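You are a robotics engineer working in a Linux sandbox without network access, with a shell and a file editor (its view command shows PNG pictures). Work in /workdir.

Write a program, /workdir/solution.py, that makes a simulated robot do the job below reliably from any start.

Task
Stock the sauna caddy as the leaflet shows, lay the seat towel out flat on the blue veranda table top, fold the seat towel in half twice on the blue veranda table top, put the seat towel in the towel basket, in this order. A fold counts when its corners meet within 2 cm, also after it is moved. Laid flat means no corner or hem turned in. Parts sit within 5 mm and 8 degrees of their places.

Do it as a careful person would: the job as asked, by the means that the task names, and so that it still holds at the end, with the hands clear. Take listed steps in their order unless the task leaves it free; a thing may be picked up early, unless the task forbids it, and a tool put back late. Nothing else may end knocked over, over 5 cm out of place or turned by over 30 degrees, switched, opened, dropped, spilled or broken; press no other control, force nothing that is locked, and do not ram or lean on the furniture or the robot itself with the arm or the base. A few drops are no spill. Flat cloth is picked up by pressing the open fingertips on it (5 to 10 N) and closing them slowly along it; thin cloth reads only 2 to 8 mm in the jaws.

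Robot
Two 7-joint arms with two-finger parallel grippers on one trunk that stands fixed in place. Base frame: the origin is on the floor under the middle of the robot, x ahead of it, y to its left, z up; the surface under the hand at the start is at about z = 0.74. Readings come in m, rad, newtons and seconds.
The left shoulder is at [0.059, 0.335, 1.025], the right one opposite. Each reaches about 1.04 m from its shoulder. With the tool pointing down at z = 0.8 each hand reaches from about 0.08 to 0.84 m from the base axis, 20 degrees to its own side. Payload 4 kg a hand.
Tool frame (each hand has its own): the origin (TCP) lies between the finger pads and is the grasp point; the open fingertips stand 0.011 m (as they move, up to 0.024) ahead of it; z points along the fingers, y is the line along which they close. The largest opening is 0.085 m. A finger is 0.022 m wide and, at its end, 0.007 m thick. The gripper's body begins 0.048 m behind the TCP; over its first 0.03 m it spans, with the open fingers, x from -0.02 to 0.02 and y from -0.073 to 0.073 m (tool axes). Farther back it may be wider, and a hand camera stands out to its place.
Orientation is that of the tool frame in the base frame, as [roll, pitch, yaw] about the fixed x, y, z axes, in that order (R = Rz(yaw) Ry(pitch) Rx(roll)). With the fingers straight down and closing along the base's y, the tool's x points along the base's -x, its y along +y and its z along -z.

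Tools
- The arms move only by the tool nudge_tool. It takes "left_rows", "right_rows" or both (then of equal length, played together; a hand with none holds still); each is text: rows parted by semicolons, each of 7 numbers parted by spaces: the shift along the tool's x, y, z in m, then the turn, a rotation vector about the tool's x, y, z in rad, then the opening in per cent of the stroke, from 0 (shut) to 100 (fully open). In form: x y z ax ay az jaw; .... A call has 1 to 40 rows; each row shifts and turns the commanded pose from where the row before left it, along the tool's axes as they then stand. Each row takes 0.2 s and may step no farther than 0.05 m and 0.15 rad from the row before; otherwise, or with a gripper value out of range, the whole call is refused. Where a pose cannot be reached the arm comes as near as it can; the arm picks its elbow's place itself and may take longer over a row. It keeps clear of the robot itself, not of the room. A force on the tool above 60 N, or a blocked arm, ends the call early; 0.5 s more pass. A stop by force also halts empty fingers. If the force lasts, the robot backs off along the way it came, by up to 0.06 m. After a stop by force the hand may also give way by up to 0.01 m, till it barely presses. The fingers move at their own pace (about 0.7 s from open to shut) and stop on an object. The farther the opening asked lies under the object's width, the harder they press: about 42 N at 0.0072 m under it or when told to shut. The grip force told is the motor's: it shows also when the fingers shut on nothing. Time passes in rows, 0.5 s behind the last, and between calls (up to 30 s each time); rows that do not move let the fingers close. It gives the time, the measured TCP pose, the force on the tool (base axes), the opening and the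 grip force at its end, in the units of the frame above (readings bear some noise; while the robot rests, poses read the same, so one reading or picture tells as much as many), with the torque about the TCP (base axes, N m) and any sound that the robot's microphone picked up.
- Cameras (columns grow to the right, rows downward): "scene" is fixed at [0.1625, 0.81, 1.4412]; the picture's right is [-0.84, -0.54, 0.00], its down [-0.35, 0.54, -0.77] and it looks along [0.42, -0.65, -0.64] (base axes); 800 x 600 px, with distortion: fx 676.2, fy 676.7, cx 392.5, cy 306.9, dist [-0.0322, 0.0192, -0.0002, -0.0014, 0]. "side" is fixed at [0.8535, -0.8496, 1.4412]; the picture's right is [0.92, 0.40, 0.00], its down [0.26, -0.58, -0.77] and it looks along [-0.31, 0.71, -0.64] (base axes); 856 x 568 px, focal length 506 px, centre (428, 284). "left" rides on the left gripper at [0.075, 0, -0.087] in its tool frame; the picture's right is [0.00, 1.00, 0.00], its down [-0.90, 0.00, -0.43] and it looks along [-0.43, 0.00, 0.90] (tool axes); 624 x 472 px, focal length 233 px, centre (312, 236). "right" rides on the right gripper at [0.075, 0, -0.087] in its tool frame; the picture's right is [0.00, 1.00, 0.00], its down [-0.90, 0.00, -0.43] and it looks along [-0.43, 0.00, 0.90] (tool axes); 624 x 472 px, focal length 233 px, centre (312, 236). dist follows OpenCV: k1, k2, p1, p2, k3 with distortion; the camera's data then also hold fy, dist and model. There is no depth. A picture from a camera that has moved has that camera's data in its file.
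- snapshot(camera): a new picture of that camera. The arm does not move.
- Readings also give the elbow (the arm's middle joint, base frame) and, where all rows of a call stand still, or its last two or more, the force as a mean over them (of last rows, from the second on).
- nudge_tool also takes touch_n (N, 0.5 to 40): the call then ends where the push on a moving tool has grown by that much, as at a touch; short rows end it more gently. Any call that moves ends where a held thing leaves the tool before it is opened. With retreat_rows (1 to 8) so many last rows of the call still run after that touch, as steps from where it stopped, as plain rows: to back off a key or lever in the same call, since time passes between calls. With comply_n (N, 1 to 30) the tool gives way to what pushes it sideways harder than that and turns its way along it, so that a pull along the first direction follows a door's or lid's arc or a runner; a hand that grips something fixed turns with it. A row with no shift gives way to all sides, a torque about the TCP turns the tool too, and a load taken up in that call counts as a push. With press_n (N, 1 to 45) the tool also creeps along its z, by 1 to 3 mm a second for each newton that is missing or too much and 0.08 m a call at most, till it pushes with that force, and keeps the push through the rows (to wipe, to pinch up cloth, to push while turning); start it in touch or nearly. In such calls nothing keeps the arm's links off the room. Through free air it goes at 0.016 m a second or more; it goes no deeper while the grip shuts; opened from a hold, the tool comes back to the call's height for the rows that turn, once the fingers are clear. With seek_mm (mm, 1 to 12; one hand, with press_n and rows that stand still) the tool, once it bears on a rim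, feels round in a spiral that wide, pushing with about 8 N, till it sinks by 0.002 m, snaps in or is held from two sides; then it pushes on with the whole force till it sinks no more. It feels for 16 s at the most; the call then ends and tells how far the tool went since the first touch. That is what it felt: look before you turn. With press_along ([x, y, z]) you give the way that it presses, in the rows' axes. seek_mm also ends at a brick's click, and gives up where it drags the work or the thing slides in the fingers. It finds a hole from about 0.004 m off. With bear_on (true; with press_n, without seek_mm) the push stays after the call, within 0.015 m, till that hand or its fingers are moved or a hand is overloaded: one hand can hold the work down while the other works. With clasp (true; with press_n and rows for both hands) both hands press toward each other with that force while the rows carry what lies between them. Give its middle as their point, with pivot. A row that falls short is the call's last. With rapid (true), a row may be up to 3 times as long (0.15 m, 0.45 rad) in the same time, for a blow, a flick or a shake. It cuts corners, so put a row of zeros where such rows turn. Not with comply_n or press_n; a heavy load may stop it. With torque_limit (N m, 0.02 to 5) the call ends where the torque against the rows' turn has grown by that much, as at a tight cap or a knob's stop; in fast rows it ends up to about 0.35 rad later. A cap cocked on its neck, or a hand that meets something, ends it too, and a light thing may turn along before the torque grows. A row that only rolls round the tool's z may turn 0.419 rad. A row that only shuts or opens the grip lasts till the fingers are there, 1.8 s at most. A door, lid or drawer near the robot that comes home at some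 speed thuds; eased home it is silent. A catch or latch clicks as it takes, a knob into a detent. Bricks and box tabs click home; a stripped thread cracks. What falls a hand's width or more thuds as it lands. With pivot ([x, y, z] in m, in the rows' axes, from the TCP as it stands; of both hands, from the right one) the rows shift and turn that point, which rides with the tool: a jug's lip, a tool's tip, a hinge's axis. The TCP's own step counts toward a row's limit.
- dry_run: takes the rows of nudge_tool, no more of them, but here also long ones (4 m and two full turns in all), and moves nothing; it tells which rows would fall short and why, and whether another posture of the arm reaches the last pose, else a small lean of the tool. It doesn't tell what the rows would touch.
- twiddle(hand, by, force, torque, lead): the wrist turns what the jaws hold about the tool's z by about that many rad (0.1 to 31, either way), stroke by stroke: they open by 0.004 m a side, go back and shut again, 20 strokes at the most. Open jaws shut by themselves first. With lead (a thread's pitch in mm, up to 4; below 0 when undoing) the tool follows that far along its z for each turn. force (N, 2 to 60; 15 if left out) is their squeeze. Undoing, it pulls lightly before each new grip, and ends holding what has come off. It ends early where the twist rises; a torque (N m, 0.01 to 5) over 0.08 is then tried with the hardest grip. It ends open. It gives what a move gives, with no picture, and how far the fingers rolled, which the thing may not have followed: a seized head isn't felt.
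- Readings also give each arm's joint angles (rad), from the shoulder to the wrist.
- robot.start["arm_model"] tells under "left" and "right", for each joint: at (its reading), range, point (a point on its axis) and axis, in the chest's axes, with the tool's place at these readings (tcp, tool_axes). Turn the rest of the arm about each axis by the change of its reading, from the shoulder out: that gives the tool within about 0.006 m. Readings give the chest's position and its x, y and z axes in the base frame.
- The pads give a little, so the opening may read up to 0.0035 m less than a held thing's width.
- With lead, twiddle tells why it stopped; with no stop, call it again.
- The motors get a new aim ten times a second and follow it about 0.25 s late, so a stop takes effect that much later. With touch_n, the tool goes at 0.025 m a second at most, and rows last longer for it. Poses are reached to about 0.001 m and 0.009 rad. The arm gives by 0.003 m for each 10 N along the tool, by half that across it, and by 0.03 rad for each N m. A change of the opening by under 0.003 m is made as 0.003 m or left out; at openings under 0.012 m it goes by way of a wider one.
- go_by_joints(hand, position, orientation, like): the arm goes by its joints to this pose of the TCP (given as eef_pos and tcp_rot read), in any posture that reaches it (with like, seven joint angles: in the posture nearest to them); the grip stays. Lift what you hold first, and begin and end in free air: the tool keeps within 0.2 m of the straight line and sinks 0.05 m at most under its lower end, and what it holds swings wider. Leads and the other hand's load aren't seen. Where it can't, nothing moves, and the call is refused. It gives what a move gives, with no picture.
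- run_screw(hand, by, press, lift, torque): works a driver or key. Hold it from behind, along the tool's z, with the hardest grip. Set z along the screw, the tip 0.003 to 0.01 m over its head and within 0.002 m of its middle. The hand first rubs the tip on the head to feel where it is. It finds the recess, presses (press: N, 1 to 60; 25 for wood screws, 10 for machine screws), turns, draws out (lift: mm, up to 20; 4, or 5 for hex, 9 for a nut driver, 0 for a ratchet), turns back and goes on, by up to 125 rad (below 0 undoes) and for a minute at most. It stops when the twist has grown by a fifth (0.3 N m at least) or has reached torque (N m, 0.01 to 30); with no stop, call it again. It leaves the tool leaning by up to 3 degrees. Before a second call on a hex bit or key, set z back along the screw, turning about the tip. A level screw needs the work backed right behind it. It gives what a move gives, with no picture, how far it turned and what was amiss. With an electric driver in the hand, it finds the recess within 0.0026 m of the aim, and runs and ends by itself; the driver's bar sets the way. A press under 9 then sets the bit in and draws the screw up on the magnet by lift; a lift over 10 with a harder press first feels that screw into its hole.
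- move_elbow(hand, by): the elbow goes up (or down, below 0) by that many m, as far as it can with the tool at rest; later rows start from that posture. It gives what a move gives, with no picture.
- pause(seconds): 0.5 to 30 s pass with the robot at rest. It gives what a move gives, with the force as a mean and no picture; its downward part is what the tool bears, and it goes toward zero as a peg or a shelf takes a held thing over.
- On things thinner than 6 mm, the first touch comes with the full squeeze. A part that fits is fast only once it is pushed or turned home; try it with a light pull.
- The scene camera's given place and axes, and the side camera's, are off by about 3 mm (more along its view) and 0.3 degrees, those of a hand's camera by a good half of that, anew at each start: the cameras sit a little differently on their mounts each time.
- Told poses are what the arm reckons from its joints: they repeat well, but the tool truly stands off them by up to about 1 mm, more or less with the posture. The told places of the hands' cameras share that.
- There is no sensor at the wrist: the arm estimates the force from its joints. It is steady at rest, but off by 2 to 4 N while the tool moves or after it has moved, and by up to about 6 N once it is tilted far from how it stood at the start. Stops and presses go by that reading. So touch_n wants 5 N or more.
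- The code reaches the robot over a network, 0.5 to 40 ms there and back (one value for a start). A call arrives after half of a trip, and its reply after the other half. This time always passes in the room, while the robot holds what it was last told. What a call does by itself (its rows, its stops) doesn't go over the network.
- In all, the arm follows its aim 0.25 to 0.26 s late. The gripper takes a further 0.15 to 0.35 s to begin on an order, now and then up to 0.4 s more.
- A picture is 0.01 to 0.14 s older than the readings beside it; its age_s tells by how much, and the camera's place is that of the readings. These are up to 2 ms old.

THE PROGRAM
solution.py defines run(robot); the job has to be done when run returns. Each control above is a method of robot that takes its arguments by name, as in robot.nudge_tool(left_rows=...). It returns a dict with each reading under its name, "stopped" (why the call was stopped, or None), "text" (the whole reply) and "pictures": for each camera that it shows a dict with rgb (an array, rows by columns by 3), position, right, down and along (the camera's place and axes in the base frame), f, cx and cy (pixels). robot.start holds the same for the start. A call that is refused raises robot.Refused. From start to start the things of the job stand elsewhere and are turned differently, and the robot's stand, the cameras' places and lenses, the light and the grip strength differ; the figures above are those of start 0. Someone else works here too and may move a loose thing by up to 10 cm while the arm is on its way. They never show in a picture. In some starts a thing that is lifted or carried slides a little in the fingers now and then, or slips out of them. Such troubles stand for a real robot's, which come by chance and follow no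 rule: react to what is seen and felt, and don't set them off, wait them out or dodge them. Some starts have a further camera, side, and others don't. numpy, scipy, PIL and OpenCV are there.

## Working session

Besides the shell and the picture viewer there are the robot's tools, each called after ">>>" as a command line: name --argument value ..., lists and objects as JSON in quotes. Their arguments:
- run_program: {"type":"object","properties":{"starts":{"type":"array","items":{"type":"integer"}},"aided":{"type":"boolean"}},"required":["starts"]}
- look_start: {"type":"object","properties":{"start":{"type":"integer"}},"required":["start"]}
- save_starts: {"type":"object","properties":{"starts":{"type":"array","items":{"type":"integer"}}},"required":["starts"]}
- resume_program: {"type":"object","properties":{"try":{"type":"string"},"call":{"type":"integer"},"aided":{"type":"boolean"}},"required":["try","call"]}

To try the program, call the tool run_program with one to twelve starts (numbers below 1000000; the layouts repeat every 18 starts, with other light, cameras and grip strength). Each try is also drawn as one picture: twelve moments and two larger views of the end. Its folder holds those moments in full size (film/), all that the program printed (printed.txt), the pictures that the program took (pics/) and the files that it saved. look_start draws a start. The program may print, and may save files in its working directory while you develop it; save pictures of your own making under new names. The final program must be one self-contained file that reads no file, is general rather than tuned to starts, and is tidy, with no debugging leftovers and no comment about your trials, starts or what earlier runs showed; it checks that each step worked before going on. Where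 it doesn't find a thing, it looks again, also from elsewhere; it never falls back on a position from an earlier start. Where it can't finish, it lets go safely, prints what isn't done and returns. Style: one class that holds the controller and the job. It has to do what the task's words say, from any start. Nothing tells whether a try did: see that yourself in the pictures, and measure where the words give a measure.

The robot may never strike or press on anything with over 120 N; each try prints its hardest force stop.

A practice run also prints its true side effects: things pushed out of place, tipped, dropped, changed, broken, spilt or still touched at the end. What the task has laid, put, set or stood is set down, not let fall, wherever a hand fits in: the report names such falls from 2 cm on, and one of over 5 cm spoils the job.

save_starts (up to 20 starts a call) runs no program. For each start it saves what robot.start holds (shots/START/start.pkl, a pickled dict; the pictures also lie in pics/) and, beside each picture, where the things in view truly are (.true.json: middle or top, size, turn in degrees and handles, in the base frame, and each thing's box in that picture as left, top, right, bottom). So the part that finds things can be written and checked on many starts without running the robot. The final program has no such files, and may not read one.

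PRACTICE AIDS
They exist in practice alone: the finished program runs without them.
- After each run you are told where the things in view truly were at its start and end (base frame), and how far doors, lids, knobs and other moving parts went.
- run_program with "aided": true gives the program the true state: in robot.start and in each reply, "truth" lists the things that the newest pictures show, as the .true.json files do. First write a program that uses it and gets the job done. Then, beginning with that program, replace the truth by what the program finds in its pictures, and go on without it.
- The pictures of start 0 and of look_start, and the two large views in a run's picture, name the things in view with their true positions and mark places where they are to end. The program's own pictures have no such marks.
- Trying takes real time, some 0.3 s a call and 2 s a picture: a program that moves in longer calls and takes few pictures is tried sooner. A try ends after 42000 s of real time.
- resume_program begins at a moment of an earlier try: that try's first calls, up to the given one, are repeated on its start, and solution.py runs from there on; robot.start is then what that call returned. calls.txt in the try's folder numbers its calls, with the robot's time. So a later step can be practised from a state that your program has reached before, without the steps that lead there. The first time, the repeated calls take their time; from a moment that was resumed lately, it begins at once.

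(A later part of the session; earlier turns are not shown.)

```bash
cd /workdir/dev; sed -n 560,1010p core.py
```

```text
    """The controller of both arms and the job that they do."""

    def __init__(self, robot):
        self.robot = robot
        self.state = robot.start
        self.mount = {hand: np.zeros(6) for hand in SIDE}
        self.goal = {hand: Pose(0, 0, 0, 0.0) for hand in SIDE}
        for hand in SIDE:
            self.resync(hand)
        self.caddy = None
        self.leaflet = None
        self.basket = None
        self.front = None
        self.site = None
        self.hold = None
        self.twist = {}
        self.last_held = np.zeros(2)
        self.stalled = 0
        self.loose = {}
        self.stocked = []

    # ---- arms ----

    def tool(self, hand):
        """The measured place and axes of a tool."""
        return (np.array(self.state[hand + "_eef_pos"]),
                Rotation.from_euler("xyz", self.state[hand + "_tcp_rot"]).as_matrix())

    def width(self, hand):
        return self.state[hand + "_gripper_width"]

    def resync(self, hand):
        """Take the measured pose as the hand's goal."""
        place, axes = self.tool(hand)
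        yaw, pitch, roll = Rotation.from_matrix(axes * [-1, 1, -1]).as_euler("ZYX")
        old = self.goal[hand]
        self.goal[hand] = Pose(*place, old.yaw + wrap(yaw - old.yaw), -pitch, roll, old.gap)

    def move(self, paths, pace=0.045, rest=0, **options):
        """Lead each hand of `paths` through its list of poses. Returns whether they arrived."""
        rows = {hand: [] for hand in paths}
        at = {hand: self.tool(hand) for hand in paths}
        for leg in zip(*paths.values()):
            ends = dict(zip(paths, leg))
            count = max(int(np.ceil(max(np.linalg.norm(end[:3] - at[hand][0]) / pace,
                                        np.linalg.norm(np.subtract(end, self.goal[hand])[3:6]) / 0.12, 1)))
                        for hand, end in ends.items())
            for hand, end in ends.items():
                begin = np.array(self.goal[hand])
                begin[:3] = at[hand][0]
                for share in np.arange(1, count + 1) / count:
                    pose = Pose(*(begin + share * (end - begin)))
                    place, axes = at[hand]
                    at[hand] = np.array(pose[:3]), tool_axes(pose)
                    step = np.r_[(at[hand][0] - place) @ axes, Rotation.from_matrix(axes.T @ at[hand][1]).as_rotvec()]
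                    rows[hand].append((step, end.gap))
                self.goal[hand] = end
        for hand in paths:
            rows[hand] += [(np.zeros(6), self.goal[hand].gap)] * rest
        for first in range(0, len(rows[hand]), 40):
            texts = {hand + "_rows": "; ".join(" ".join(f"{v:.5f}" for v in step) + f" {100 * np.clip(gap / STROKE, 0, 1):.1f}"
                                               for step, gap in rows[hand][first:first + 40]) for hand in paths}
            self.state = self.robot.nudge_tool(**texts, **options)
            if self.state["stopped"] or "out of reach" in self.state["text"]:
                break
        arrived = not self.state["stopped"]
        for hand in paths:
            place, axes = self.tool(hand)
            miss = np.linalg.norm(place - at[hand][0])
            if self.state["stopped"] or miss > 0.01 or Rotation.from_matrix(axes.T @ at[hand][1]).magnitude() > 0.025:
                self.resync(hand)
            arrived = arrived and miss < 0.015
        return arrived

    def go(self, hand, *poses, **options):
        return self.move({hand: poses}, **options)

    def rise(self, hand, z):
        if self.goal[hand].z < z:
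            self.go(hand, self.goal[hand]._replace(z=z))

    def set_gap(self, hand, gap, rest=1):
        """Move only the fingers."""
        self.goal[hand] = self.goal[hand]._replace(gap=gap)
        row = f"0 0 0 0 0 0 {100 * np.clip(gap / STROKE, 0, 1):.1f}"
        self.state = self.robot.nudge_tool(**{hand + "_rows": "; ".join([row] * (1 + rest))})

    def wrist_yaw(self, hand, place, yaw):
        """The turn equal to yaw that the wrist can reach at a place, and how far it is from the wrist's ends."""
        azimuth = bearing(np.subtract(place[:2], SHOULDER[hand][:2]))
        wound = (SIDE[hand] * (yaw - azimuth) + 0.3) % (2 * np.pi) - 0.3
        return azimuth + SIDE[hand] * wound, min(wound - 0.12, 5.45 - wound)

    def spare_reach(self, hand, pose):
        """How far a pose lies inside what the arm's length and the wrist's bend allow."""
        arm = wrist(pose) - SHOULDER[hand]
        span = np.linalg.norm(arm)
        slant = np.arccos(np.clip((span ** 2 + FOREARM ** 2 - UPPER_ARM ** 2) / (2 * span * FOREARM), -1, 1))
        return min(0.728 - span, span - 0.245, 0.2 * (1.95 + slant - np.arccos(arm @ tool_axes(pose)[:, 2] / span)))

    def park_pose(self, hand):
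        return Pose(0.4, 0.3 * SIDE[hand], 1.12, 0.2 * SIDE[hand], gap=self.goal[hand].gap)

    def home(self, hand):
        """Go to the parking place in the usual posture."""
        pose = self.park_pose(hand)
        self.rise(hand, 1.05)
        self.state = self.robot.go_by_joints(hand=hand, position=list(pose[:3]), like=POSTURE,
                                             orientation=Rotation.from_matrix(tool_axes(pose)).as_euler("xyz").tolist())
        self.goal[hand] = pose
        self.resync(hand)

    # ---- pictures ----

    def look(self, hand):
        """A picture from a hand's camera, with its gradients and a mask of what the fingers leave free."""
        picture = self.robot.snapshot(camera=hand)["pictures"][hand]
        return self.make_view(hand, picture, self.tool(hand), self.width(hand))

    def make_view(self, hand, picture, tool, gap):
        rgb = np.asarray(picture["rgb"], np.float32) / 255
        told = np.array(picture["position"]), np.array([picture[key] for key in ("right", "down", "along")])
        view = remounted(dict(hand=hand, rgb=rgb, told=told, f=picture["f"], tool=tool,
                              centre=np.array([picture["cx"], picture["cy"]]) - 0.5), self.mount[hand])
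        soft = view["soft"] = cv2.GaussianBlur(np.sqrt(rgb), (0, 0), 0.7)
        view["gx"], view["gy"] = (cv2.Sobel(soft, cv2.CV_32F, *order) / 8 for order in ((1, 0), (0, 1)))
        logs = np.log(soft ** 2 + 0.02)
        view["tint"] = np.dstack([logs[..., 0] - logs[..., 1], logs[..., 2] - logs[..., 1], logs.max(-1)])
        free = np.ones(rgb.shape[:2], np.float32)
        for box in hand_boxes(gap)[:6]:
            corners = project(view, tool[0] + box_points([box], 1.0) @ tool[1].T)
            cv2.fillConvexPoly(free, cv2.convexHull(corners.astype(np.int32)), 0)
        view["free"] = cv2.erode(free, np.ones((9, 9), np.uint8), borderType=cv2.BORDER_CONSTANT, borderValue=0)
        return view

    # ---- the caddy ----

    def spot_caddy(self, view):
        """The caddy's frame by a match of its light top and dark holes, and how good the match is."""
        cell = 0.004
        grid = plane_grid(view["origin"][:2] - 0.6, view["origin"][:2] + 0.6, cell)
        pixels = project(view, raised(grid, CADDY_TOP))
        red = np.sqrt(cv2.GaussianBlur(view["rgb"][..., 0], (0, 0), 1.0))
        free = sample(view["free"], pixels)
        image = free * sample(red, pixels) + (1 - free) * 0.6
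        patch = plane_grid((-0.184, -0.184), (0.186, 0.186), cell)
        best = (-1.0, None)
        for yaw in np.arange(0, 2 * np.pi, np.pi / 36):
            local = patch @ spin(yaw)
            outside = (np.abs(local) - np.array(CADDY_SIZE) / 2).max(-1)
            wood = outside < 0
            for part in PARTS:
                wood &= np.linalg.norm(local - part.hole, axis=-1) > radius(part) + HOLE_PLAY
            counted = (outside < 0.012).astype(np.float32)
            stencil = counted * (wood - wood.sum() / counted.sum()).astype(np.float32)
            total, squares = (cv2.filter2D(values, -1, counted) for values in (image, image ** 2))
            spread = np.sqrt(np.maximum(squares - total ** 2 / counted.sum(), 0) + 0.002 * counted.sum())
            match = cv2.filter2D(image, -1, stencil) / (spread * np.linalg.norm(stencil))
            peak = np.unravel_index(np.argmax(match), match.shape)
            if match[peak] > best[0]:
                best = match[peak], np.r_[grid[peak], yaw]
        return best[1], best[0]

    def caddy_hits(self, view, frame, reach):
        """Where the caddy's edges show near their expected pixels: indices, pixels and normals."""
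        points, tangents = caddy_edges()
        pixels, normals = image_normals(view, raised(placed(frame, points), CADDY_TOP), raised(tangents @ spin(frame[2]).T, 0))
        offsets = np.arange(-reach - 1, reach + 1.01, 0.5)
        lines = pixels[:, None] + offsets[:, None] * normals[:, None]
        profile = sample(cv2.GaussianBlur(view["rgb"][..., 0], (0, 0), 0.6), lines)
        fall = profile[:, :-2] - profile[:, 2:]
        peak = 1 + np.argmax(fall[:, 1:-1], axis=1)
        before, at, after = (fall[np.arange(len(fall)), peak + k] for k in (-1, 0, 1))
        offset = offsets[peak + 1] + 0.25 * np.clip((after - before) / np.maximum(2 * at - before - after, 1e-6), -1, 1)
        clear = sample(view["free"], lines).min(1) > 0.5
        found = np.flatnonzero(clear & (at > 0.02) & (at >= before) & (at >= after))
        return found, (pixels + offset[:, None] * normals)[found], normals[found], clear.sum()

    def fit_caddy(self, views, frame, reaches=(5, 2.5, 1.5), calibrate=False):
        """Fit the caddy's frame to its edges, and the camera's mount too if asked. Returns frame and support."""
        hand, points = views[0]["hand"], caddy_edges()[0]
        values = np.r_[frame, 0.0, self.mount[hand]]
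        free = 10 if calibrate else 4
        doubt = np.r_[0.02, 0.02, 0.2, 0.3, 0.002, 0.002, 0.004, [0.004] * 3]
        expected = np.r_[frame, np.zeros(7)]

        def misses(trial, hits, softness):
            trial = np.r_[trial, values[free:]]
            rims = raised(placed(trial, points), CADDY_TOP)
            gaps = np.concatenate([((project(remounted(view, trial[4:]), rims[found]) - pixels) * normals).sum(1) + trial[3]
                                   for view, (found, pixels, normals, _) in zip(views, hits)])
            return np.r_[gaps / (1 + (gaps / softness) ** 2) ** 0.35, 0.6 * ((trial - expected) / doubt)[:free]]

        for reach in reaches:
            hits = [self.caddy_hits(remounted(view, values[4:]), values, reach) for view in views]
            fit = least_squares(misses, values[:free], args=(hits, reach / 4), x_scale=doubt[:free], max_nfev=15)
            values[:free] = fit.x
        support = np.sum(np.abs(misses(fit.x, hits, np.inf)[:-free]) < 0.7) / max(sum(hit[3] for hit in hits), 60)
        if calibrate and support > 0.5 and np.all(np.abs(values[4:]) < 4 * doubt[4:]):
            self.mount[hand] = values[4:]
        return values[:3], support

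    def find_caddy(self, view):
        """The caddy's frame in a picture, tried both ways round, and its support."""
        frame = self.spot_caddy(view)[0]
        flipped = np.r_[placed(frame, (0, 0.009)), frame[2] + np.pi]
        guesses = [frame, flipped] + ([] if self.caddy is None else [self.caddy])
        return max((self.fit_caddy([view], guess) for guess in guesses), key=lambda fit: fit[1])

    def calibrate(self, views):
        """See the caddy from three more sides, to learn its place and how the left camera truly sits."""
        views = list(views)
        base = self.wrist_yaw("left", self.caddy, bearing(self.caddy[:2] - SHOULDER["left"][:2]) + 0.25)[0]
        for turn, z in ((0.0, 0.97), (1.5, 0.92), (3.0, 0.95)):
            self.go("left", Pose(*self.caddy[:2], z, base + turn), rest=2)
            views.append(self.look("left"))
        frame, support = self.fit_caddy(views, self.caddy, (8, 4, 2, 1.5), calibrate=True)
        self.note("calibrated", frame, support, self.mount["left"] * 1000)
        if self.mount["left"].any():
            self.caddy = frame

    # ---- picking and placing ----

    def obstacles(self, spared):
        """All but one part, as upright posts: rows of x, y, radius, top."""
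        posts = [(*place, radius(part), TABLE + height(part)) for part, place in self.loose.items() if part != spared]
        posts += [(*placed(self.caddy, part.hole), radius(part), CADDY_FLOOR + height(part))
                  for part in self.stocked if part != spared]
        if self.leaflet is not None:
            face = plane_grid((0.0, -0.21), (0.181, 0.211), 0.015).reshape(-1, 2)
            posts += list(np.c_[placed(self.leaflet, face), np.full(len(face), 0.01), TABLE + 0.015 + 1.45 * face[:, 0]])
        if self.basket is not None:
            posts += [(*place, 0.005, TABLE + BASKET[2]) for place in spaced(placed(self.basket, SQUARE * BASKET[:2]), 0.01)]
            posts += [(*place, 0.003, CADDY_TOP) for place in spaced(placed(self.caddy, SQUARE * CADDY_SIZE), 0.01)]
        return np.array(posts).reshape(-1, 4)

    def clearance(self, pose, cloud, posts):
        """The least distance between a hand's points at a pose and the posts."""
        points = pose[:3] + cloud @ tool_axes(pose).T
        beside = np.linalg.norm(points[:, None, :2] - posts[:, :2], axis=-1) - posts[:, 2]
        return np.maximum(beside, points[:, None, 2] - posts[:, 3]).min(initial=1.0)

    def plan_grip(self, part, foot, pitches, play):
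        """The pose in which the left hand best holds a part that stands at a place."""
        gap = 2 * radius(part) + 2 * play
        cloud = np.vstack([box_points(hand_boxes(gap)[:6], 0.012), box_points(hand_boxes(gap)[6:], 0.025)])
        posts = self.obstacles(part)
        posts = posts[np.linalg.norm(posts[:, :2] - foot[:2], axis=1) < 0.2]
        best = (-np.inf, None)
        for pitch in pitches:
            level = foot[2] + part.tips + 0.011 * abs(np.sin(pitch)) + tip_reach(2 * radius(part)) * np.cos(pitch)
            for angle in np.arange(0, 2 * np.pi, np.pi / 24):
                yaw, slack = self.wrist_yaw("left", foot, angle)
                pose = Pose(*foot[:2], level, yaw, pitch, 0.0, gap)
                spare = self.spare_reach("left", pose._replace(z=level + TALLEST + 0.02 - TABLE))
                if slack > 0 and spare > 0:
                    merit = (min(self.clearance(pose, cloud, posts), 0.018) - 0.012 * abs(pitch)
                             - 0.0008 * abs(yaw - self.goal["left"].yaw) - 0.0004 * abs(yaw - 1.5))
                    if merit > best[0]:
                        best = merit, pose
        return best[1]

    def survey(self, turn):
        """Pictures of the table's left half; each turn takes them from other places."""
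        views = []
        dx, dy = 0.05 * min(turn, 1) * heading(2.4 * turn)
        self.home("left")
        for x, y, pitch in ((0.38, 0.42, 0.2), (0.35, 0.26, 0.1), (0.38, 0.06, 0.2), (0.57, 0.1, 0.0), (0.58, 0.42, 0.0)):
            place = np.array([x + dx, y + dy])
            self.go("left", Pose(*place, 1.07, max(bearing(place - SHOULDER["left"][:2]) + 0.25, 0.0), pitch), rest=1)
            views.append(self.look("left"))
        return views

    def find_parts(self, views):
        """Note where the parts stand that are not yet in the caddy."""
        grid = plane_grid((0.18, -0.25), (0.9, 0.76), 0.002)
        taken = (np.abs(within(self.caddy, grid)) < np.add(CADDY_SIZE, 0.03) / 2).all(-1)
        if self.leaflet is not None:
            local = within(self.leaflet, grid)
            taken |= (local[..., 0] > -0.01) & (np.abs(local[..., 1]) < LEAFLET[1] / 2)
        guesses = []
        for part in PARTS:
            if part not in self.stocked:
                rings = ring_match(views, part, grid, 0.002) * ~taken
                best = peaks(rings, 60, 5)
                feet = raised(grid[best], TABLE)
                for foot in feet[np.argsort(-rings[best] * (0.15 + colour_match(views, part, feet)))[:5]]:
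                    foot, support = locate_part(views, part, foot, 0.005)
                    guesses.append((support ** 2 * colour_match(views, part, foot[None])[0], support, part, foot[:2]))
        self.loose = {}
        for merit, support, part, place in sorted(guesses, key=lambda guess: -guess[0]):
            apart = all(np.linalg.norm(place - other) > 0.03 for other in self.loose.values())
            if part not in self.loose and apart and support > 0.3 and merit > 0.035:
                self.loose[part] = place
                self.note("found", part.name, place, round(support, 2), round(merit, 3))

    def take_stock(self, turn):
        """Find the caddy, the leaflet and the loose parts. Returns whether the caddy was found."""
        views = self.survey(turn)
        leaflet, contrast = find_leaflet(views)
        if contrast > 0.3:
            self.leaflet = leaflet
        caddy, support = max((self.find_caddy(view) for view in (views[0], views[-1])), key=lambda fit: fit[1])
        self.note("leaflet", leaflet, round(contrast, 2), "caddy", caddy, round(support, 2))
        if support < 0.45:
            return False
        self.caddy = caddy
        if not self.mount["left"].any():
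            self.calibrate([views[0], views[-1]])
            views = [remounted(view, self.mount["left"]) for view in views]
        self.find_parts(views)
        return True

    def holds(self, part):
        return abs(self.width("left") - 2 * radius(part) + 0.001) < 0.0035

    def pick(self, part):
        """Grip a standing part. Returns the hand's pose, or None if the part is not where it was."""
        foot = raised(self.loose[part], TABLE)
        grip = self.plan_grip(part, foot, (0.0, 0.2, -0.2, 0.35, -0.35), 0.008)
        if grip is None:
            return None
        hover = grip._replace(z=TALLEST + 0.045 + 0.04 * abs(grip.pitch))
        now = self.goal["left"]
        self.go("left", now._replace(z=max(now.z, hover.z)), hover, rest=1)
        seen, support = locate_part([self.look("left")], part, foot, 0.012)
        self.note("hover", part.name, np.round(grip, 3), np.round((seen - foot) * 1000, 1), round(support, 2))
        if support < 0.3:
            return None
        grip = grip._replace(x=seen[0], y=seen[1])
        self.go("left", grip._replace(z=hover.z - 0.015))
        if self.go("left", grip, touch_n=8):
            self.set_gap("left", 2 * radius(part) - 0.006)
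            self.note("shut", self.width("left"), self.state["left_finger_force"])
            if self.holds(part):
                return self.goal["left"]
            self.set_gap("left", grip.gap)
        self.go("left", self.goal["left"]._replace(z=hover.z))
        return None

    def check_caddy(self):
        """Look whether the caddy still stands where it stood, and follow it if it has moved a little."""
        frame, support = self.fit_caddy([self.look("left")], self.caddy, (4, 2, 1.5))
        self.note("caddy", np.round((frame - self.caddy) * 1000, 1), round(support, 2))
        if support > 0.4:
            self.caddy = frame
        return support > 0.25 and np.linalg.norm(frame[:2] - self.caddy[:2]) < 0.0015

    def seat(self, part, pose):
        """Lower the held part into its hole, feeling round it if the part meets the rim."""
        hole = placed(self.caddy, part.hole)
        for offset in ((0, 0), (0.002, 0), (-0.002, 0), (0, 0.002), (0, -0.002), (0.004, 0), (-0.004, 0)):
            x, y = placed(np.r_[hole, pose.yaw], offset)
            aim = pose._replace(x=x, y=y)
            self.go("left", self.goal["left"]._replace(z=pose.z + 0.024), aim._replace(z=pose.z + 0.024), rest=1)
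            self.go("left", aim._replace(z=pose.z - 0.004), touch_n=6)
            self.note("down", offset, np.round((self.tool("left")[0] - aim[:3]) * 1000, 1))
            if self.tool("left")[0][2] < pose.z + 0.011:
                return True
        return False

    def let_go(self, part):
        self.set_gap("left", 2 * radius(part) + 0.008)
        self.rise("left", TALLEST + 0.045 + 0.04 * abs(self.goal["left"].pitch))

    def stock(self, part):
        """Move a part from the table to its hole. Returns whether it sits there."""
        grip = self.pick(part)
        if grip is None:
            return False
        hole = raised(placed(self.caddy, part.hole), CADDY_FLOOR)
        pose = self.plan_grip(part, hole, (grip.pitch,), 0.004)
        lifted = grip._replace(z=grip.z + TALLEST + 0.012 - TABLE)
        if pose is not None and self.go("left", lifted) and self.holds(part):
            pose = pose._replace(gap=grip.gap)
            if self.go("left", pose._replace(z=lifted.z), rest=1) and self.holds(part) and self.check_caddy():
                x, y = placed(self.caddy, part.hole)
                self.go("left", pose._replace(x=x, y=y, z=pose.z + 0.035), rest=1)
                if self.holds(part) and self.check_caddy() and self.seat(part, pose):
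                    self.let_go(part)
                    hole[:2] = placed(self.caddy, part.hole)
                    seen, support = locate_part([self.look("left")], part, hole, 0.006)
                    self.note("after", np.round((seen - hole) * 1000, 1), round(support, 2))
                    return support > 0.25
        if self.holds(part):
            self.go("left", self.goal["left"]._replace(z=lifted.z), lifted, grip._replace(z=grip.z + 0.02))
            self.go("left", grip._replace(z=grip.z - 0.004), touch_n=6)
        self.let_go(part)
        return False

    def stock_caddy(self):
        """Put the parts in their holes in the leaflet's order, looking anew after each setback."""
        for turn in range(10):
            if self.take_stock(turn):
                for part in PARTS[len(self.stocked):]:
                    if part not in self.loose or not self.stock(part):
                        self.note("SETBACK", part.name)
                        break
                    del self.loose[part]
                    self.stocked.append(part)
                else:
                    return True
        return False

    # ---- seeing the towel ----

    def room(self, points):
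        """How far table points lie from the front edge, the basket, the caddy and the leaflet."""
        def from_box(frame, size):
            return np.linalg.norm(np.maximum(np.abs(within(frame, points)) - np.array(size[:2]) / 2, 0), axis=-1)

        stand = np.r_[placed(self.leaflet, (0.2, 0.0)), self.leaflet[2]]
        return np.stack([points[..., 0] - self.front, from_box(self.basket, BASKET), from_box(self.caddy, CADDY_SIZE),
                         from_box(stand, (0.4, LEAFLET[1]))], -1)

    def look_down(self, hand, place, z):
        """A picture of the table round a place, at which the fingers point from a height."""
        away = unit(place - SHOULDER[hand][:2])
        yaw = SIDE[hand] * max(0.0, SIDE[hand] * bearing(away) + 0.25)
        for back in np.arange(0, 0.3, 0.01):
            pose = self.leaning(hand, place - back * away, z - TABLE, yaw, STROKE)
            if (z - TABLE) * np.linalg.norm(tool_axes(pose)[:2, 2]) < back + 0.005:
                break
        self.go(hand, pose, rest=2)
        return self.look(hand)

    def find_site(self):
        """Find the basket and the table's edge, and choose where the towel is to lie. Returns whether that worked."""
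        for turn in range(4):
            shift = 0.05 * min(turn, 1) * heading(2.4 * turn)
            views = [self.look_down("right", shift + place, 1.12) for place in ((0.36, -0.2), (0.55, -0.3))]
            front, (basket, contrast) = table_front(views[0]), find_basket(views)
            self.note("front", front, "basket", basket, round(contrast, 2))
            if front is not None and contrast > 0.4:
                self.front, self.basket = front, basket
                sites = plane_grid((0.35, -0.25), (0.65, 0.25), 0.005).reshape(-1, 2)
                spare = self.room(sites[:, None] + spaced(SQUARE * TOWEL[::-1], 0.02)).min(1) - (0.055, 0.08, 0.09, 0.06)
                crowding = np.sum(np.minimum(spare, 0) ** 2, axis=1) + 0.02 * np.sum((sites - (0.48, 0.0)) ** 2, axis=1)
                self.site = sites[np.argmin(crowding)]
                self.note("site", self.site, spare[np.argmin(crowding)])
                self.park("right")
                return True
        return False

    def map_towel(self, view):
        grid = plane_grid((self.front, self.basket[1] - 0.1), (self.front + TABLE_DEPTH - 0.05, self.caddy[1] + 0.1), CELL)
        return map_cloth(view, grid, np.all(self.room(grid) > (0.005, 0.008, 0.008, 0.008), axis=-1))

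    def see_towel(self, place, z=1.13):
        """Look at the towel, from higher up or farther aside until all of it shows."""
        cloth = None
```

```bash
cd /workdir/dev; sed -n 1010,1494p core.py
```

```text
        cloth = None
        for turn in range(4):
            cloth = self.map_towel(self.look_down("left", place + (0.01, 0.0), min(z + 0.04 * turn, 1.2)))
            if cloth is None:
                place = self.site + 0.12 * heading(2.4 * turn)
            elif cloth.cut:
                place = (cloth.outline.min(0) + cloth.outline.max(0)) / 2
            else:
                break
        return cloth

    # ---- handling the towel ----

    def leaning(self, hand, place, lift, yaw, gap, tilt=(0.0, 0.0), other=None):
        """The most upright reachable pose with the fingertips over a place, clear of the other arm if its pose is given.

        Near the table both fingertips stay equally high, but for a tilt that is asked."""
        azimuth = bearing(np.subtract(place, SHOULDER[hand][:2]))
        yaw = azimuth + SIDE[hand] * np.clip(SIDE[hand] * (yaw - azimuth), 0.13, 5.4)
        away = heading(azimuth - yaw) * np.sign(np.linalg.norm(place - SHOULDER[hand][:2]) - 0.35)
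        ways = [unit(away * (1, 0)), away] if lift < 0.03 and gap > 0.037 else [away]
        for way, lean in ((way, lean) for way in ways for lean in np.arange(0, 0.6 if way[1] == 0 else 1.2, 0.02)):
            ahead, aside = np.sin(lean) * way + tilt @ spin(yaw)
            pose = Pose(0, 0, 0, yaw, np.arcsin(np.clip(ahead / np.sqrt(1 - aside ** 2), -1, 1)), np.arcsin(aside), gap)
            axes = tool_axes(pose)
            tips = raised(place, TABLE + lift + np.abs(axes[2, :2]) @ (0.011, gap / 2 + 0.005))
            pose = Pose(*(tips - tip_reach(gap) * axes[:, 2]), *pose[3:])
            clear = other is None or cdist([wrist(pose)], forearm(OTHER[hand], other)).min() > 0.115
            if clear and self.spare_reach(hand, pose) > 0.012:
                break
        return pose

    def nearest_yaw(self, hand, place, way):
        """The yaw nearest to the hand's own in which its fingers close along a way."""
        yaws = [self.wrist_yaw(hand, place, bearing(way) + turn) for turn in (np.pi / 2, -np.pi / 2)]
        return sorted(yaws, key=lambda choice: abs(choice[0] - self.goal[hand].yaw) + 10 * (choice[1] < 0))[0][0]

    def fits(self, hand, pose):
        """Whether a hand reaches a pose and has room there."""
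        posts = self.obstacles(None)
        posts = posts[np.linalg.norm(posts[:, :2] - pose[:2], axis=1) < 0.2]
        return self.spare_reach(hand, pose) > 0.01 and self.clearance(pose, box_points(hand_boxes(pose.gap), 0.02), posts) > 0.004

    def apart(self, *poses):
        """The least distance between the hands in two poses."""
        one, other = (pose[:3] + box_points(hand_boxes(pose.gap), 0.025) @ tool_axes(pose).T for pose in poses)
        return cdist(one, other).min()

    def park(self, *hands):
        """Take empty hands up and out of the way."""
        paths = {}
        for hand in hands:
            now = self.goal[hand]
            paths[hand] = [now if now.z > 0.88 else self.leaning(hand, now[:2], 0.13, now.yaw, now.gap),
                           self.park_pose(hand)._replace(gap=STROKE)]
        if not self.move(paths):
            for hand in hands:
                self.home(hand)

    def hands_at(self, hold, gap):
        places = {hand: hold[:2] + SIDE[hand] * hold.span / 2 * heading(hold.angle) for hand in SIDE}
        poses = {}
        for hand in sorted(SIDE, key=lambda hand: -places[hand][0]):
            tilt = hold.tilt * forward(hold) - SIDE[hand] * 3 * max(0.0, 0.17 - hold.span) * heading(hold.angle)
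            poses[hand] = self.leaning(hand, places[hand], hold.lift, hold.angle + self.twist[hand], gap, tilt, poses.get(OTHER[hand]))
        return {hand: poses[hand] for hand in SIDE}

    def carry(self, *holds, gap=0.0, pace=0.04, **options):
        """Lead both hands together through some holds. Returns whether they arrived."""
        steps = []
        for hold in holds:
            change = np.subtract(hold, self.hold)
            count = int(np.ceil(max((np.linalg.norm(change[:3]) + abs(change[4]) / 2) / pace, abs(change[3]) / 0.1, 1)))
            steps += [self.hands_at(Hold(*(self.hold + change * (k + 1) / count)), gap) for k in range(count)]
            self.hold = hold
        return self.move({hand: [step[hand] for step in steps] for hand in SIDE}, **options)

    def measure_hold(self):
        """Take the hold from where the shut fingertips are."""
        self.hold = hold_between(*(place + tip_reach(0) * axes[:, 2] - TABLE * UP for place, axes in map(self.tool, SIDE)))

    def grips(self, *hands):
        return all(self.goal[hand].gap == 0 and self.width(hand) > 0.0007 for hand in hands)

    def pinch(self, poses, drift=(0.0, 0.0)):
        """Close the fingertips slowly along the cloth and ease it off the table. Returns whether all hands have cloth.

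        With a drift, the hands move that way as they close, so that the fingers on that side stand still."""
        closing = {}
        for hand, pose in poses.items():
            self.go(hand, pose._replace(z=pose.z - 0.006), touch_n=6)
            self.note("touch", hand, np.round(pose, 3), round(self.tool(hand)[0][2] - pose.z, 4))
            gaps = np.linspace(pose.gap, 0.0, 1 + round(pose.gap / 0.0056))
            late = np.r_[gaps[0], gaps[:-1]]  # the fingers follow a row behind the arm
            sag = np.abs(tool_axes(pose)[2, 1:]) @ [late / 2, [tip_reach(gap) for gap in late]]
            levels = self.tool(hand)[0][2] - 0.0035 + 0.8 * (sag - sag[0])
            places = pose[:2] + np.outer(pose.gap - late, drift) / 2 + np.outer(np.arange(len(gaps)) % 2, 0.001 * heading(pose.yaw))
            closing[hand] = [Pose(*place, z, *pose[3:6], gap) for place, z, gap in zip(places, levels, gaps)]
        self.move(closing, rest=3)
        self.note("shut", [(self.width(hand), self.state[hand + "_ft_force"]) for hand in poses])
        self.move({hand: [path[-1]._replace(z=path[-1].z + rise) for rise in np.geomspace(0.0015, 0.02, 9)]
                   for hand, path in closing.items()}, rest=1)
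        self.note("eased", [self.width(hand) for hand in poses])
        self.peek(*poses)
        return self.grips(*poses)

    def drop(self, *hands):
        """Open the fingers where they are and leave."""
        self.move({hand: [self.goal[hand]._replace(z=self.goal[hand].z + 0.001, gap=0.03)] for hand in hands}, rest=3)
        self.park(*hands)

    def pinch_tip(self, hand, tip, inward):
        """Pinch the cloth just inside a tip of its outline, and deeper in if that fails."""
        for depth in (0.02, 0.035, 0.06):
            place = tip + depth * inward
            pose = self.leaning(hand, place, 0.0, self.nearest_yaw(hand, place, inward), 0.04)
            if self.fits(hand, pose) and pose.x > self.front + 0.015 and self.apart(pose, self.goal[OTHER[hand]]) > 0.03:
                above = self.leaning(hand, place, 0.14, pose.yaw, pose.gap)
                if self.go(hand, above, pose._replace(z=pose.z + 0.04)) and self.pinch({hand: pose}):
                    return True
                self.set_gap(hand, 0.04, rest=2)
                self.go(hand, above)
        return False

    def choose_twist(self, holds, gap):
        """Turn each hand's camera inward or outward, so that both have room in some holds. Returns whether they do."""
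        options = {hand: [] for hand in SIDE}
        for halves in range(-1, 4):
            self.twist = {hand: SIDE[hand] * np.pi * halves for hand in SIDE}
            for hand in SIDE:
                poses = [self.hands_at(hold, gap)[hand] for hold in holds]
                strain = max(abs(pose.yaw - hold.angle - self.twist[hand]) for pose, hold in zip(poses, holds))
                if strain < 0.5 and all(self.fits(hand, pose) for pose in poses):
                    options[hand].append((self.twist[hand], 0.05 * strain + 0.0005 * halves, poses))
        best = -np.inf
        for (left, left_cost, left_poses), (right, right_cost, right_poses) in product(*options.values()):
            apart = min(0.05, *map(self.apart, left_poses, right_poses))
            if apart > 0.02 and apart - left_cost - right_cost > best:
                best, self.twist = apart - left_cost - right_cost, {"left": left, "right": right}
        return best > -np.inf

    def plan_lay(self, grip, gap, end, way, length):
        """The holds that lift cloth till a length hangs free and draw it down along a way to an end; None without room."""
        high = Hold(*(end[:2] - (length + 0.035) * way), end.lift + length + 0.045, end.angle, grip.span)
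        holds = [grip, Hold(*(2 * np.array(grip[:2]) + high[:2]) / 3, high.lift, grip.angle, grip.span), high,
                 high._replace(lift=length + 0.012), shifted(high, 0.05 * way)._replace(lift=length - 0.012),
                 shifted(end, -0.02 * way, 0.018), end, shifted(end, 0.018 * way)]
        if grip.x - grip.span / 2 * abs(np.cos(grip.angle)) > self.front + 0.012 and self.choose_twist(holds, gap):
            return holds
        self.note("no room", np.round(grip, 3), np.round(end, 3))
        return None

    def pinch_pair(self, hold, gap, least=0.0007):
        """Pinch the cloth at both places of a hold, closing across the line between them.

        A tilt pins the cloth under the forward or rear fingers. Returns whether both jaws hold the least thickness."""
        poses = self.hands_at(hold, gap)
        drift = np.sign(hold.tilt) * forward(hold)
        self.park(*SIDE)
        self.hold = Hold(0.45, 0.0, 0.25, np.pi / 2, 0.5)
        ready = self.move({hand: [pose] for hand, pose in self.hands_at(self.hold, gap).items()})
        ready = ready and self.carry(hold._replace(lift=0.14), gap=gap)
        ready = ready and self.move({hand: [pose._replace(z=pose.z + 0.025)] for hand, pose in poses.items()}, rest=1)
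        self.hold = shifted(hold, gap / 2 * drift, 0.02)
        return ready and self.pinch(poses, drift) and all(self.width(hand) > least for hand in SIDE)

    def hang(self, *holds):
        """Lift the pinched cloth through some holds and let it come to rest. Returns whether both hands still have it."""
        hung = self.carry(self.hold._replace(lift=0.05), *holds, rest=5) and self.grips(*SIDE)
        self.note("hung", hung, [self.width(hand) for hand in SIDE])
        self.true_corners("hung")
        return hung

    def lay(self, holds, gap, least=0.0007):
        """Carry out a planned lay, if the jaws catch cloth of some least thickness. Returns whether all went well."""
        if not self.pinch_pair(holds[0], gap, least):
            self.drop(*SIDE)
        elif self.hang(*holds[1:4]) and self.carry(*holds[4:-1], pace=self.LANDING):
            self.release(holds[-1])
            return True
        else:
            self.abandon()
        return False

    def release(self, hold):
        """Open the fingers on the way to a hold, and leave."""
        self.peek(*SIDE)
        self.carry(hold, gap=0.036, rest=3)
        self.carry(hold._replace(lift=0.15), gap=0.036)
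        self.park(*SIDE)

    def abandon(self):
        """Set down in the clear whatever the hands still hold."""
        holding = [hand for hand in SIDE if self.grips(hand)]
        if holding and all(self.goal[hand].gap == 0 for hand in SIDE):
            self.measure_hold()
            aside = sum(SIDE[hand] for hand in holding) * self.hold.span / 2
            self.carry(self.hold._replace(lift=max(self.hold.lift, 0.25)),
                       Hold(self.site[0], self.site[1] - aside / 2, 0.4, np.pi / 2, self.hold.span))
        if len(holding) == 2:
            self.carry(Hold(self.site[0] + 0.08, self.site[1], 0.02, np.pi / 2, min(self.hold.span, 0.3)))
        elif holding:
            hand = holding[0]
            self.park(OTHER[hand])
            self.go(hand, *(self.leaning(hand, self.site + (ahead, SIDE[hand] * aside), lift, 0.0, 0.0)
                            for ahead, aside, lift in ((0.0, -0.05, 0.4), (0.05, 0.12, 0.02))))
        self.drop(*SIDE)

    def draw_out(self, hand):
        """Hang the towel from one hand, draw it along the table, and pinch its tail with the other hand."""
        way = np.array([0.0, SIDE[hand]])
        here, line = np.array(self.goal[hand][:2]), self.site + (0.02, 0.0)
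        self.go(OTHER[hand], self.park_pose(OTHER[hand])._replace(y=line[1] - 0.45 * SIDE[hand], yaw=-0.6 * SIDE[hand]))
        self.go(hand, self.leaning(hand, (2 * here + line) / 3, 0.2, self.goal[hand].yaw, 0.0),
                self.leaning(hand, line - 0.18 * way, 0.55, 0.0, 0.0), rest=4)
        if not self.grips(hand):
            return False
        self.go(hand, *(self.leaning(hand, line + along * way, lift, 0.0, 0.0) for along, lift in ((0.0, 0.4), (0.19, 0.19), (0.23, 0.16))),
                pace=0.035)
        cloth = self.map_towel(self.look_down(OTHER[hand], line - 0.16 * way + (0.03, 0.0), 1.02)) if self.grips(hand) else None
        self.tell("kite")
        if cloth is None:
            return False
        tail = find_tip(cloth, -way)
        corners = [corner for corner in find_corners(cloth) if (corner[0] - tail[0]) @ way < 0.05]
        self.note("corners", np.round(corners, 3).tolist())
        return self.pinch_tip(OTHER[hand], *min(corners or [tail], key=lambda corner: corner[0] @ way))

    def stretch(self):
        """Lift the towel by both hands and part them until it is taut. Returns whether both still have it."""
        self.measure_hold()
        self.twist = {hand: np.pi * np.round(self.goal[hand].yaw / np.pi) - np.pi / 2 for hand in SIDE}
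        place = np.array(self.goal["left"][:2]), np.array(self.goal["right"][:2])
        self.move({hand: [self.leaning(hand, at, 0.17, self.twist[hand] + self.hold.angle, 0.0)] for hand, at in zip(SIDE, place)})
        self.hold = self.hold._replace(lift=0.17)
        if self.grips(*SIDE) and self.carry(Hold(*self.site, 0.3, np.pi / 2, min(self.hold.span, 0.3))):
            self.carry(self.hold._replace(span=0.51), touch_n=5)
            self.measure_hold()
            self.note("span", self.hold.span)
            self.carry(self.hold._replace(span=self.hold.span - 0.012))
        return self.grips(*SIDE)

    def open_heap(self, cloth, turn):
        """Take the towel by a tip and by the corner that then hangs lowest, and lay it down stretched between them."""
        middle = cloth.outline.mean(0)
        tips = sorted((find_tip(cloth, heading(angle)) for angle in np.arange(0, 2 * np.pi, np.pi / 8)),
                      key=lambda found: -np.linalg.norm(found[0] - middle))
        corners = sorted(find_corners(cloth), key=lambda found: bluntness(cloth, found[0], (0.018, 0.035, 0.05)))
        tips = [(tip, inward) for tip, inward in corners[turn % 3 // 2:] + tips[2 * (turn % 4):]
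                if np.all(self.room(tip + 0.02 * inward) > (0.02, 0.06, 0.07, 0.05))]
        tip, inward = tips[0] if tips else (middle, unit(self.site - middle))
        hand = "left" if tip[1] > middle[1] else "right"
        self.park(*SIDE)
        if not self.pinch_tip(hand, tip, inward):
            return self.park(hand)
        for passes in range(3):
            if not (self.draw_out(hand) and self.stretch()):
                return self.abandon()
            if self.hold.span > 0.36 or passes == 2:
                break
            self.carry(self.hold._replace(lift=0.06, span=min(self.hold.span, 0.28)))
            self.drop(hand)
            hand = OTHER[hand]
        line = self.site + (0.11, 0.0) + np.arange(-0.3, 0.3, 0.005)[:, None] * (0, 1)
        free = line[np.all(self.room(line) > (0.0, 0.075, 0.085, 0.045), axis=1) | (np.abs(line - self.site)[:, 1] < 0.15)]
        end = Hold(*free.mean(0), 0.008, np.pi / 2, min(self.hold.span, np.ptp(free[:, 1])))
        if not self.carry(shifted(end, (-0.3, 0.0), 0.31)._replace(span=self.hold.span), shifted(end, (-0.12, 0.0), 0.12), end, pace=0.03):
            return self.abandon()
        self.release(end)

    def lay_by_hem(self, hem):
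        """Take a hem by its ends and lay the towel out behind it. Returns whether there was room to try."""
        line = hem.line
        inward = leftward(line[-1] - line[0])
        ends = [end + 0.014 * unit(inner - end) + 0.012 * inward for end, inner in (line[:2], line[:-3:-1])]
        right, left = sorted(ends, key=lambda end: end[1] + 0.4 * end[0] * (line[0, 1] + line[-1, 1]) / 2)
        grip = hold_between(*raised([left, right], 0.0))
        if hem.drop == TOWEL[1]:
            angle, way = np.pi / 2, heading(np.pi if inward[0] < 0 and hem.merit > 0.8 else 0.0)
        else:
            angle = 0.0 if left[0] > right[0] else np.pi
            way = heading(angle + np.pi / 2)
        for short in (0.02, 0.04, 0.06):
            end = self.site + (hem.drop / 2 - short) * way
            holds = self.plan_lay(grip, 0.04, Hold(*end, 0.004, angle, grip.span), way, hem.drop - 0.02)
            if holds is not None:
                self.last_held = end
                self.lay(holds, 0.04)
                return True
        return False

    def stroke(self, hand, tip, way, floor):
        """The poses of a pinned stroke toward a tip, by opening, push and slope; None where the hand has no room."""
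        for swerve, turn in product((0.0, 0.35, -0.35, 0.7, -0.7), (0.0, np.pi)):
            along = way @ spin(swerve)
            yaw, slack = self.wrist_yaw(hand, tip, self.nearest_yaw(hand, tip, along) + turn)

            def pose(gap, lift, rise):
                return self.leaning(hand, tip + (gap / 2 - PIN) * along, floor + lift + min(rise, 0.0), yaw, gap,
                                    rise / (gap + 0.007) * along)

            if slack > 0.08 and (floor or all(self.fits(hand, pose(gap, 0.0, 0.004)) for gap in (0.014, STROKE))):
                return pose
        return None

    def iron(self, tips, floor=0.0, stamp=False):
        """Flatten tips of the cloth: one finger pins it, and as the jaws open the other one skims outward over the tip.

        `tips` has a point and the way outward for each hand. With stamp, the outer finger ends by pressing the tip."""
        strokes = {hand: self.stroke(hand, *tip, floor) for hand, tip in tips.items()}
        strokes = {hand: pose for hand, pose in strokes.items() if pose}
        self.note("iron", list(strokes))
        gaps = np.linspace(0.014, PIN - 0.005 if stamp else STROKE, 12)
        if not strokes or not self.move({hand: [pose(gaps[0], lift, SKIM) for lift in (0.1, 0.03)]
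                                         for hand, pose in strokes.items()}, rest=1):
            return
        paths = {}
        for hand, pose in strokes.items():
            self.go(hand, pose(gaps[0], -0.004, SKIM), touch_n=6)
            level = self.tool(hand)[0][2] - pose(gaps[0], 0.0, SKIM).z - 0.002
            self.note("level", hand, round(level + 0.002, 4))
            paths[hand] = [pose(late, level, SKIM)._replace(gap=gap) for late, gap in zip(np.r_[gaps[0], gaps], np.r_[gaps, gaps[-1]])]
            paths[hand] += [pose(gaps[-1], level, rise) for rise in (SKIM, 0.0, -0.003, -0.006, -0.006, -0.006, SKIM) * stamp]
        self.move(paths, rest=2)
        self.peek(*strokes)
        for lift in (0.03, 0.1):
            self.move({hand: [pose(gaps[-1], lift, SKIM)] for hand, pose in strokes.items()})

    def smooth(self, corners):
        """Iron the flat towel's corners, two at a time."""
        self.park(*SIDE)
        for edge in edges(corners, heading(0.0)):
            self.iron({hand: (tip, unit(tip - corners.mean(0))) for hand, tip in zip(("right", "left"), edge)})
        self.park(*SIDE)

    def lies_as(self, cloth, size, stray, misfit):
        """The corners, long side first, if the cloth lies as a rectangle of a size within some limits; otherwise None."""
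        if cloth is None or cloth.cut:
            return None
        corners, strayed = fit_sheet(cloth)
        sides = np.linalg.norm(np.roll(corners, -1, 0) - corners, axis=1)
        first = int(sides[0] + sides[2] < sides[1] + sides[3])
        errors = np.roll(sides, -first) - np.tile(size, 2)
        self.note("sheet", np.round(errors * 1000), "stray", round(strayed * 1000, 1), "area", round(cloth.area / np.prod(size), 3))
        return np.roll(corners, -first, 0) if strayed < stray and np.abs(errors).max() < misfit else None

    def spread(self, cloth, turn):
        """Open the towel further: by a hem where one shows, otherwise by its tips."""
        hems = find_hems(cloth) if self.stalled < 3 else []
        hems.sort(key=lambda hem: 0.15 * (np.linalg.norm(hem.line[[0, -1]].mean(0) - self.last_held) < 0.09) - hem.merit)
        self.note("hems", [(np.round(hem.line[[0, -1]], 3).tolist(), round(hem.merit, 2)) for hem in hems[:3]])
        if any(self.lay_by_hem(hem) for hem in hems[:8]):
            self.stalled = self.stalled + 1 if cloth.area < 0.75 * np.prod(TOWEL) else 0
        else:
            self.stalled = 0
            self.open_heap(cloth, turn)

    def fold(self, grips, least, sweep):
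        """Pinch an edge and lay it over. `grips` has a point of the edge and its goal for each hand.

        Returns whether the jaws caught the least thickness and kept it to the end."""
        ways = {hand: unit(goal - edge) for hand, (edge, goal) in grips.items()}
        yaws = {hand: self.nearest_yaw(hand, (edge + goal) / 2, ways[hand]) for hand, (edge, goal) in grips.items()}
        depth, gap, down = self.DEPTH, self.DEPTH + 0.012, sweep[0][1]
        flap = np.mean([np.linalg.norm(goal - edge) for edge, goal in grips.values()]) / 2 - depth

        def at(hand, share, along, lift, tilt, gap=0.0):
            edge, goal = grips[hand]
            return self.leaning(hand, edge + share * (goal - edge) + along * ways[hand], lift, yaws[hand], gap, tilt * ways[hand])

        def lead(*points, **options):
            return self.move({hand: [at(hand, *point) for point in points] for hand in grips}, **options)

        self.park(*SIDE)
        ready = lead(*((0, depth - gap / 2, lift, 0.05, gap) for lift in (0.12, 0.025)), rest=1)
        if not (ready and self.pinch({hand: at(hand, 0, depth - gap / 2, 0.0, 0.05, gap) for hand in grips}, unit(sum(ways.values())))
                and min(map(self.width, grips)) > least):
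            self.drop(*grips)
            return False
        self.true_corners("pinched")
        held = lead(*((0.5, -flap * np.cos(swing), 0.85 * flap * np.sin(swing), LEAN * max(0.0, swing - 1.2) / 1.1)
                      for swing in np.arange(0.5, 2.4, 0.3)), pace=0.03, rest=1) and self.grips(*grips)
        held = lead((1, -depth - 0.012, 0.035, LEAN), (1, -depth, down, LEAN), pace=0.015, rest=1) and held
        self.true_corners("down")
        self.peek(*grips)
        lead((1, sweep[0][0] - depth, down, LEAN, 0.028), rest=3)
        self.peek(*grips)
        lead(*((1, ahead - depth, lift, LEAN, 0.028) for ahead, lift in sweep[1:]), pace=0.012)
        lead((1, sweep[-1][0] - depth, 0.1, 0.0, 0.028))
        self.true_corners("left")
        return held

    def fold_first(self, corners):
        """Bring the flat towel's far edge over to the near one with both hands."""
        moving, goal = edges(corners, heading(np.pi))
        way = unit(goal.mean(0) - moving.mean(0))
        if self.fold({hand: (inset(moving, end * 0.06), inset(goal, end * 0.06) + self.SKEW * leftward(way) + self.OVER1 * way)
                      for hand, end in SIDE.items()}, 0.0007, self.SWEEP1):
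            self.iron({hand: (inset(goal, end * 0.03), way) for hand, end in SIDE.items()})
        self.park(*SIDE)

    def fold_second(self, corners):
        """Bring the halved towel's left end over to the right one."""
        moving, goal = edges(corners, heading(-np.pi / 2))
        way = unit(goal.mean(0) - moving.mean(0))
        if self.fold({"left": (inset(moving, 0.075), inset(goal, 0.075) + self.ASIDE * leftward(way) + self.OVER2 * way)}, 0.0027, self.SWEEP2):
            self.iron({"left": (goal[0], unit(way - self.DIAG * leftward(way)))}, stamp=True)
        self.park(*SIDE)

    def stow(self, corners):
        """Pinch the folded towel's four corners together and tow it by them over the rim, steering it square with the basket."""
        tip = corners[np.argmin(corners.sum(1))]
        way, depth, gap = unit(tip - corners.mean(0)), 0.06, 0.074
        grip = tip - depth * way
        yaw = self.wrist_yaw("right", grip, bearing(way) - np.pi / 2)[0]
        pose = self.leaning("right", grip + gap / 2 * way, 0.0, yaw, gap, -0.06 * way)
        self.park("left")
        ready = self.go("right", *(pose._replace(z=pose.z + lift) for lift in (0.1, 0.025)), rest=1)
        if not (ready and self.pinch({"right": pose}, -way) and self.width("right") > 0.004):
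            self.drop("right")
            return False
        self.true_corners("pinched")
        along = heading(self.basket[2] - bearing(TOWEL))
        end = self.basket[:2] + (np.hypot(*TOWEL) / 4 - depth - 0.003) * along
        points, turns = plan_tow(grip, way, end, along, self.front + 0.03)
        done = np.r_[0, np.cumsum(np.linalg.norm(np.diff(points, axis=0), axis=1))]
        lifts = np.minimum(np.interp(done, (0, 0.03, 0.1), (0.03, 0.06, 0.09)),
                           np.interp(done[-1] - done, (0, 0.015, 0.07, 0.15), (0.025, 0.035, 0.065, 0.09)))
        self.note("tow", round(np.degrees(bearing(along))), round(np.degrees(bearing(way) + turns[-1])), np.round(points[::6], 3).tolist())
        path = [self.leaning("right", point, lift, yaw + turn, 0.0) for point, turn, lift in zip(points, turns, lifts)]
        held = self.go("right", *path[:9], pace=0.02)
        self.true_corners("third")
        held = self.go("right", *path[9:17], pace=0.02)
        self.true_corners("two")
        held = self.go("right", *path[17:], pace=0.02) and self.grips("right")
        self.true_corners("down")
        along = way @ spin(-turns[-1])
        for ahead, lift, tilt, gap in ((0.0, 0.02, LEAN, 0.0), (0.008, 0.02, LEAN, 0.036), (0.008, 0.085, 0.0, 0.036)):
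            self.go("right", self.leaning("right", end + ahead * along, lift, path[-1].yaw, gap, tilt * along), rest=2)
        self.true_corners("left")
        if held:
            self.iron({"right": (end + 0.056 * along, along)}, floor=0.005, stamp=True)
        self.park("right")
        return held

    def tend_towel(self, stage=HEAPED):
        """Spread, fold and stow the towel, going by how it lies after each step. Returns whether it ends in the basket."""
        place = self.site
        for turn in range(self.ROUNDS):
            cloth = self.see_towel(place, 1.13 if stage < QUARTERED else 1.0)
            self.tell("round")
            if cloth is None:
                continue
            place = self.site
            quarter = self.lies_as(cloth, np.array(TOWEL) / 2, 0.025, 0.03) if stage >= QUARTERED else None
            half = self.lies_as(cloth, (TOWEL[0], TOWEL[1] / 2), 0.015, 0.018) if stage >= HALVED and quarter is None else None
            whole = self.lies_as(cloth, TOWEL, *((0.011, 0.012) if stage >= SMOOTHED else (0.035, 0.025))) if quarter is None and half is None else None
            if quarter is not None:
                self.inspect("quarter", quarter)
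                self.note("STEP stow")
                if self.stow(quarter):
                    return True
            elif half is not None:
                self.inspect("half", half)
                self.note("STEP second")
                self.fold_second(half)
                stage, place = QUARTERED, half.mean(0) - (0.0, 0.1)
            elif whole is not None and stage >= SMOOTHED:
                self.inspect("flat", whole)
                self.note("STEP first")
                self.fold_first(whole)
                stage, place = HALVED, whole.mean(0) - (0.08, 0.0)
            elif whole is not None:
                self.note("STEP smooth")
                self.smooth(whole)
                stage = SMOOTHED
            else:
                self.note("STEP spread")
                self.spread(cloth, turn)
                stage = HEAPED
        return False


def run(robot):
    pass
```

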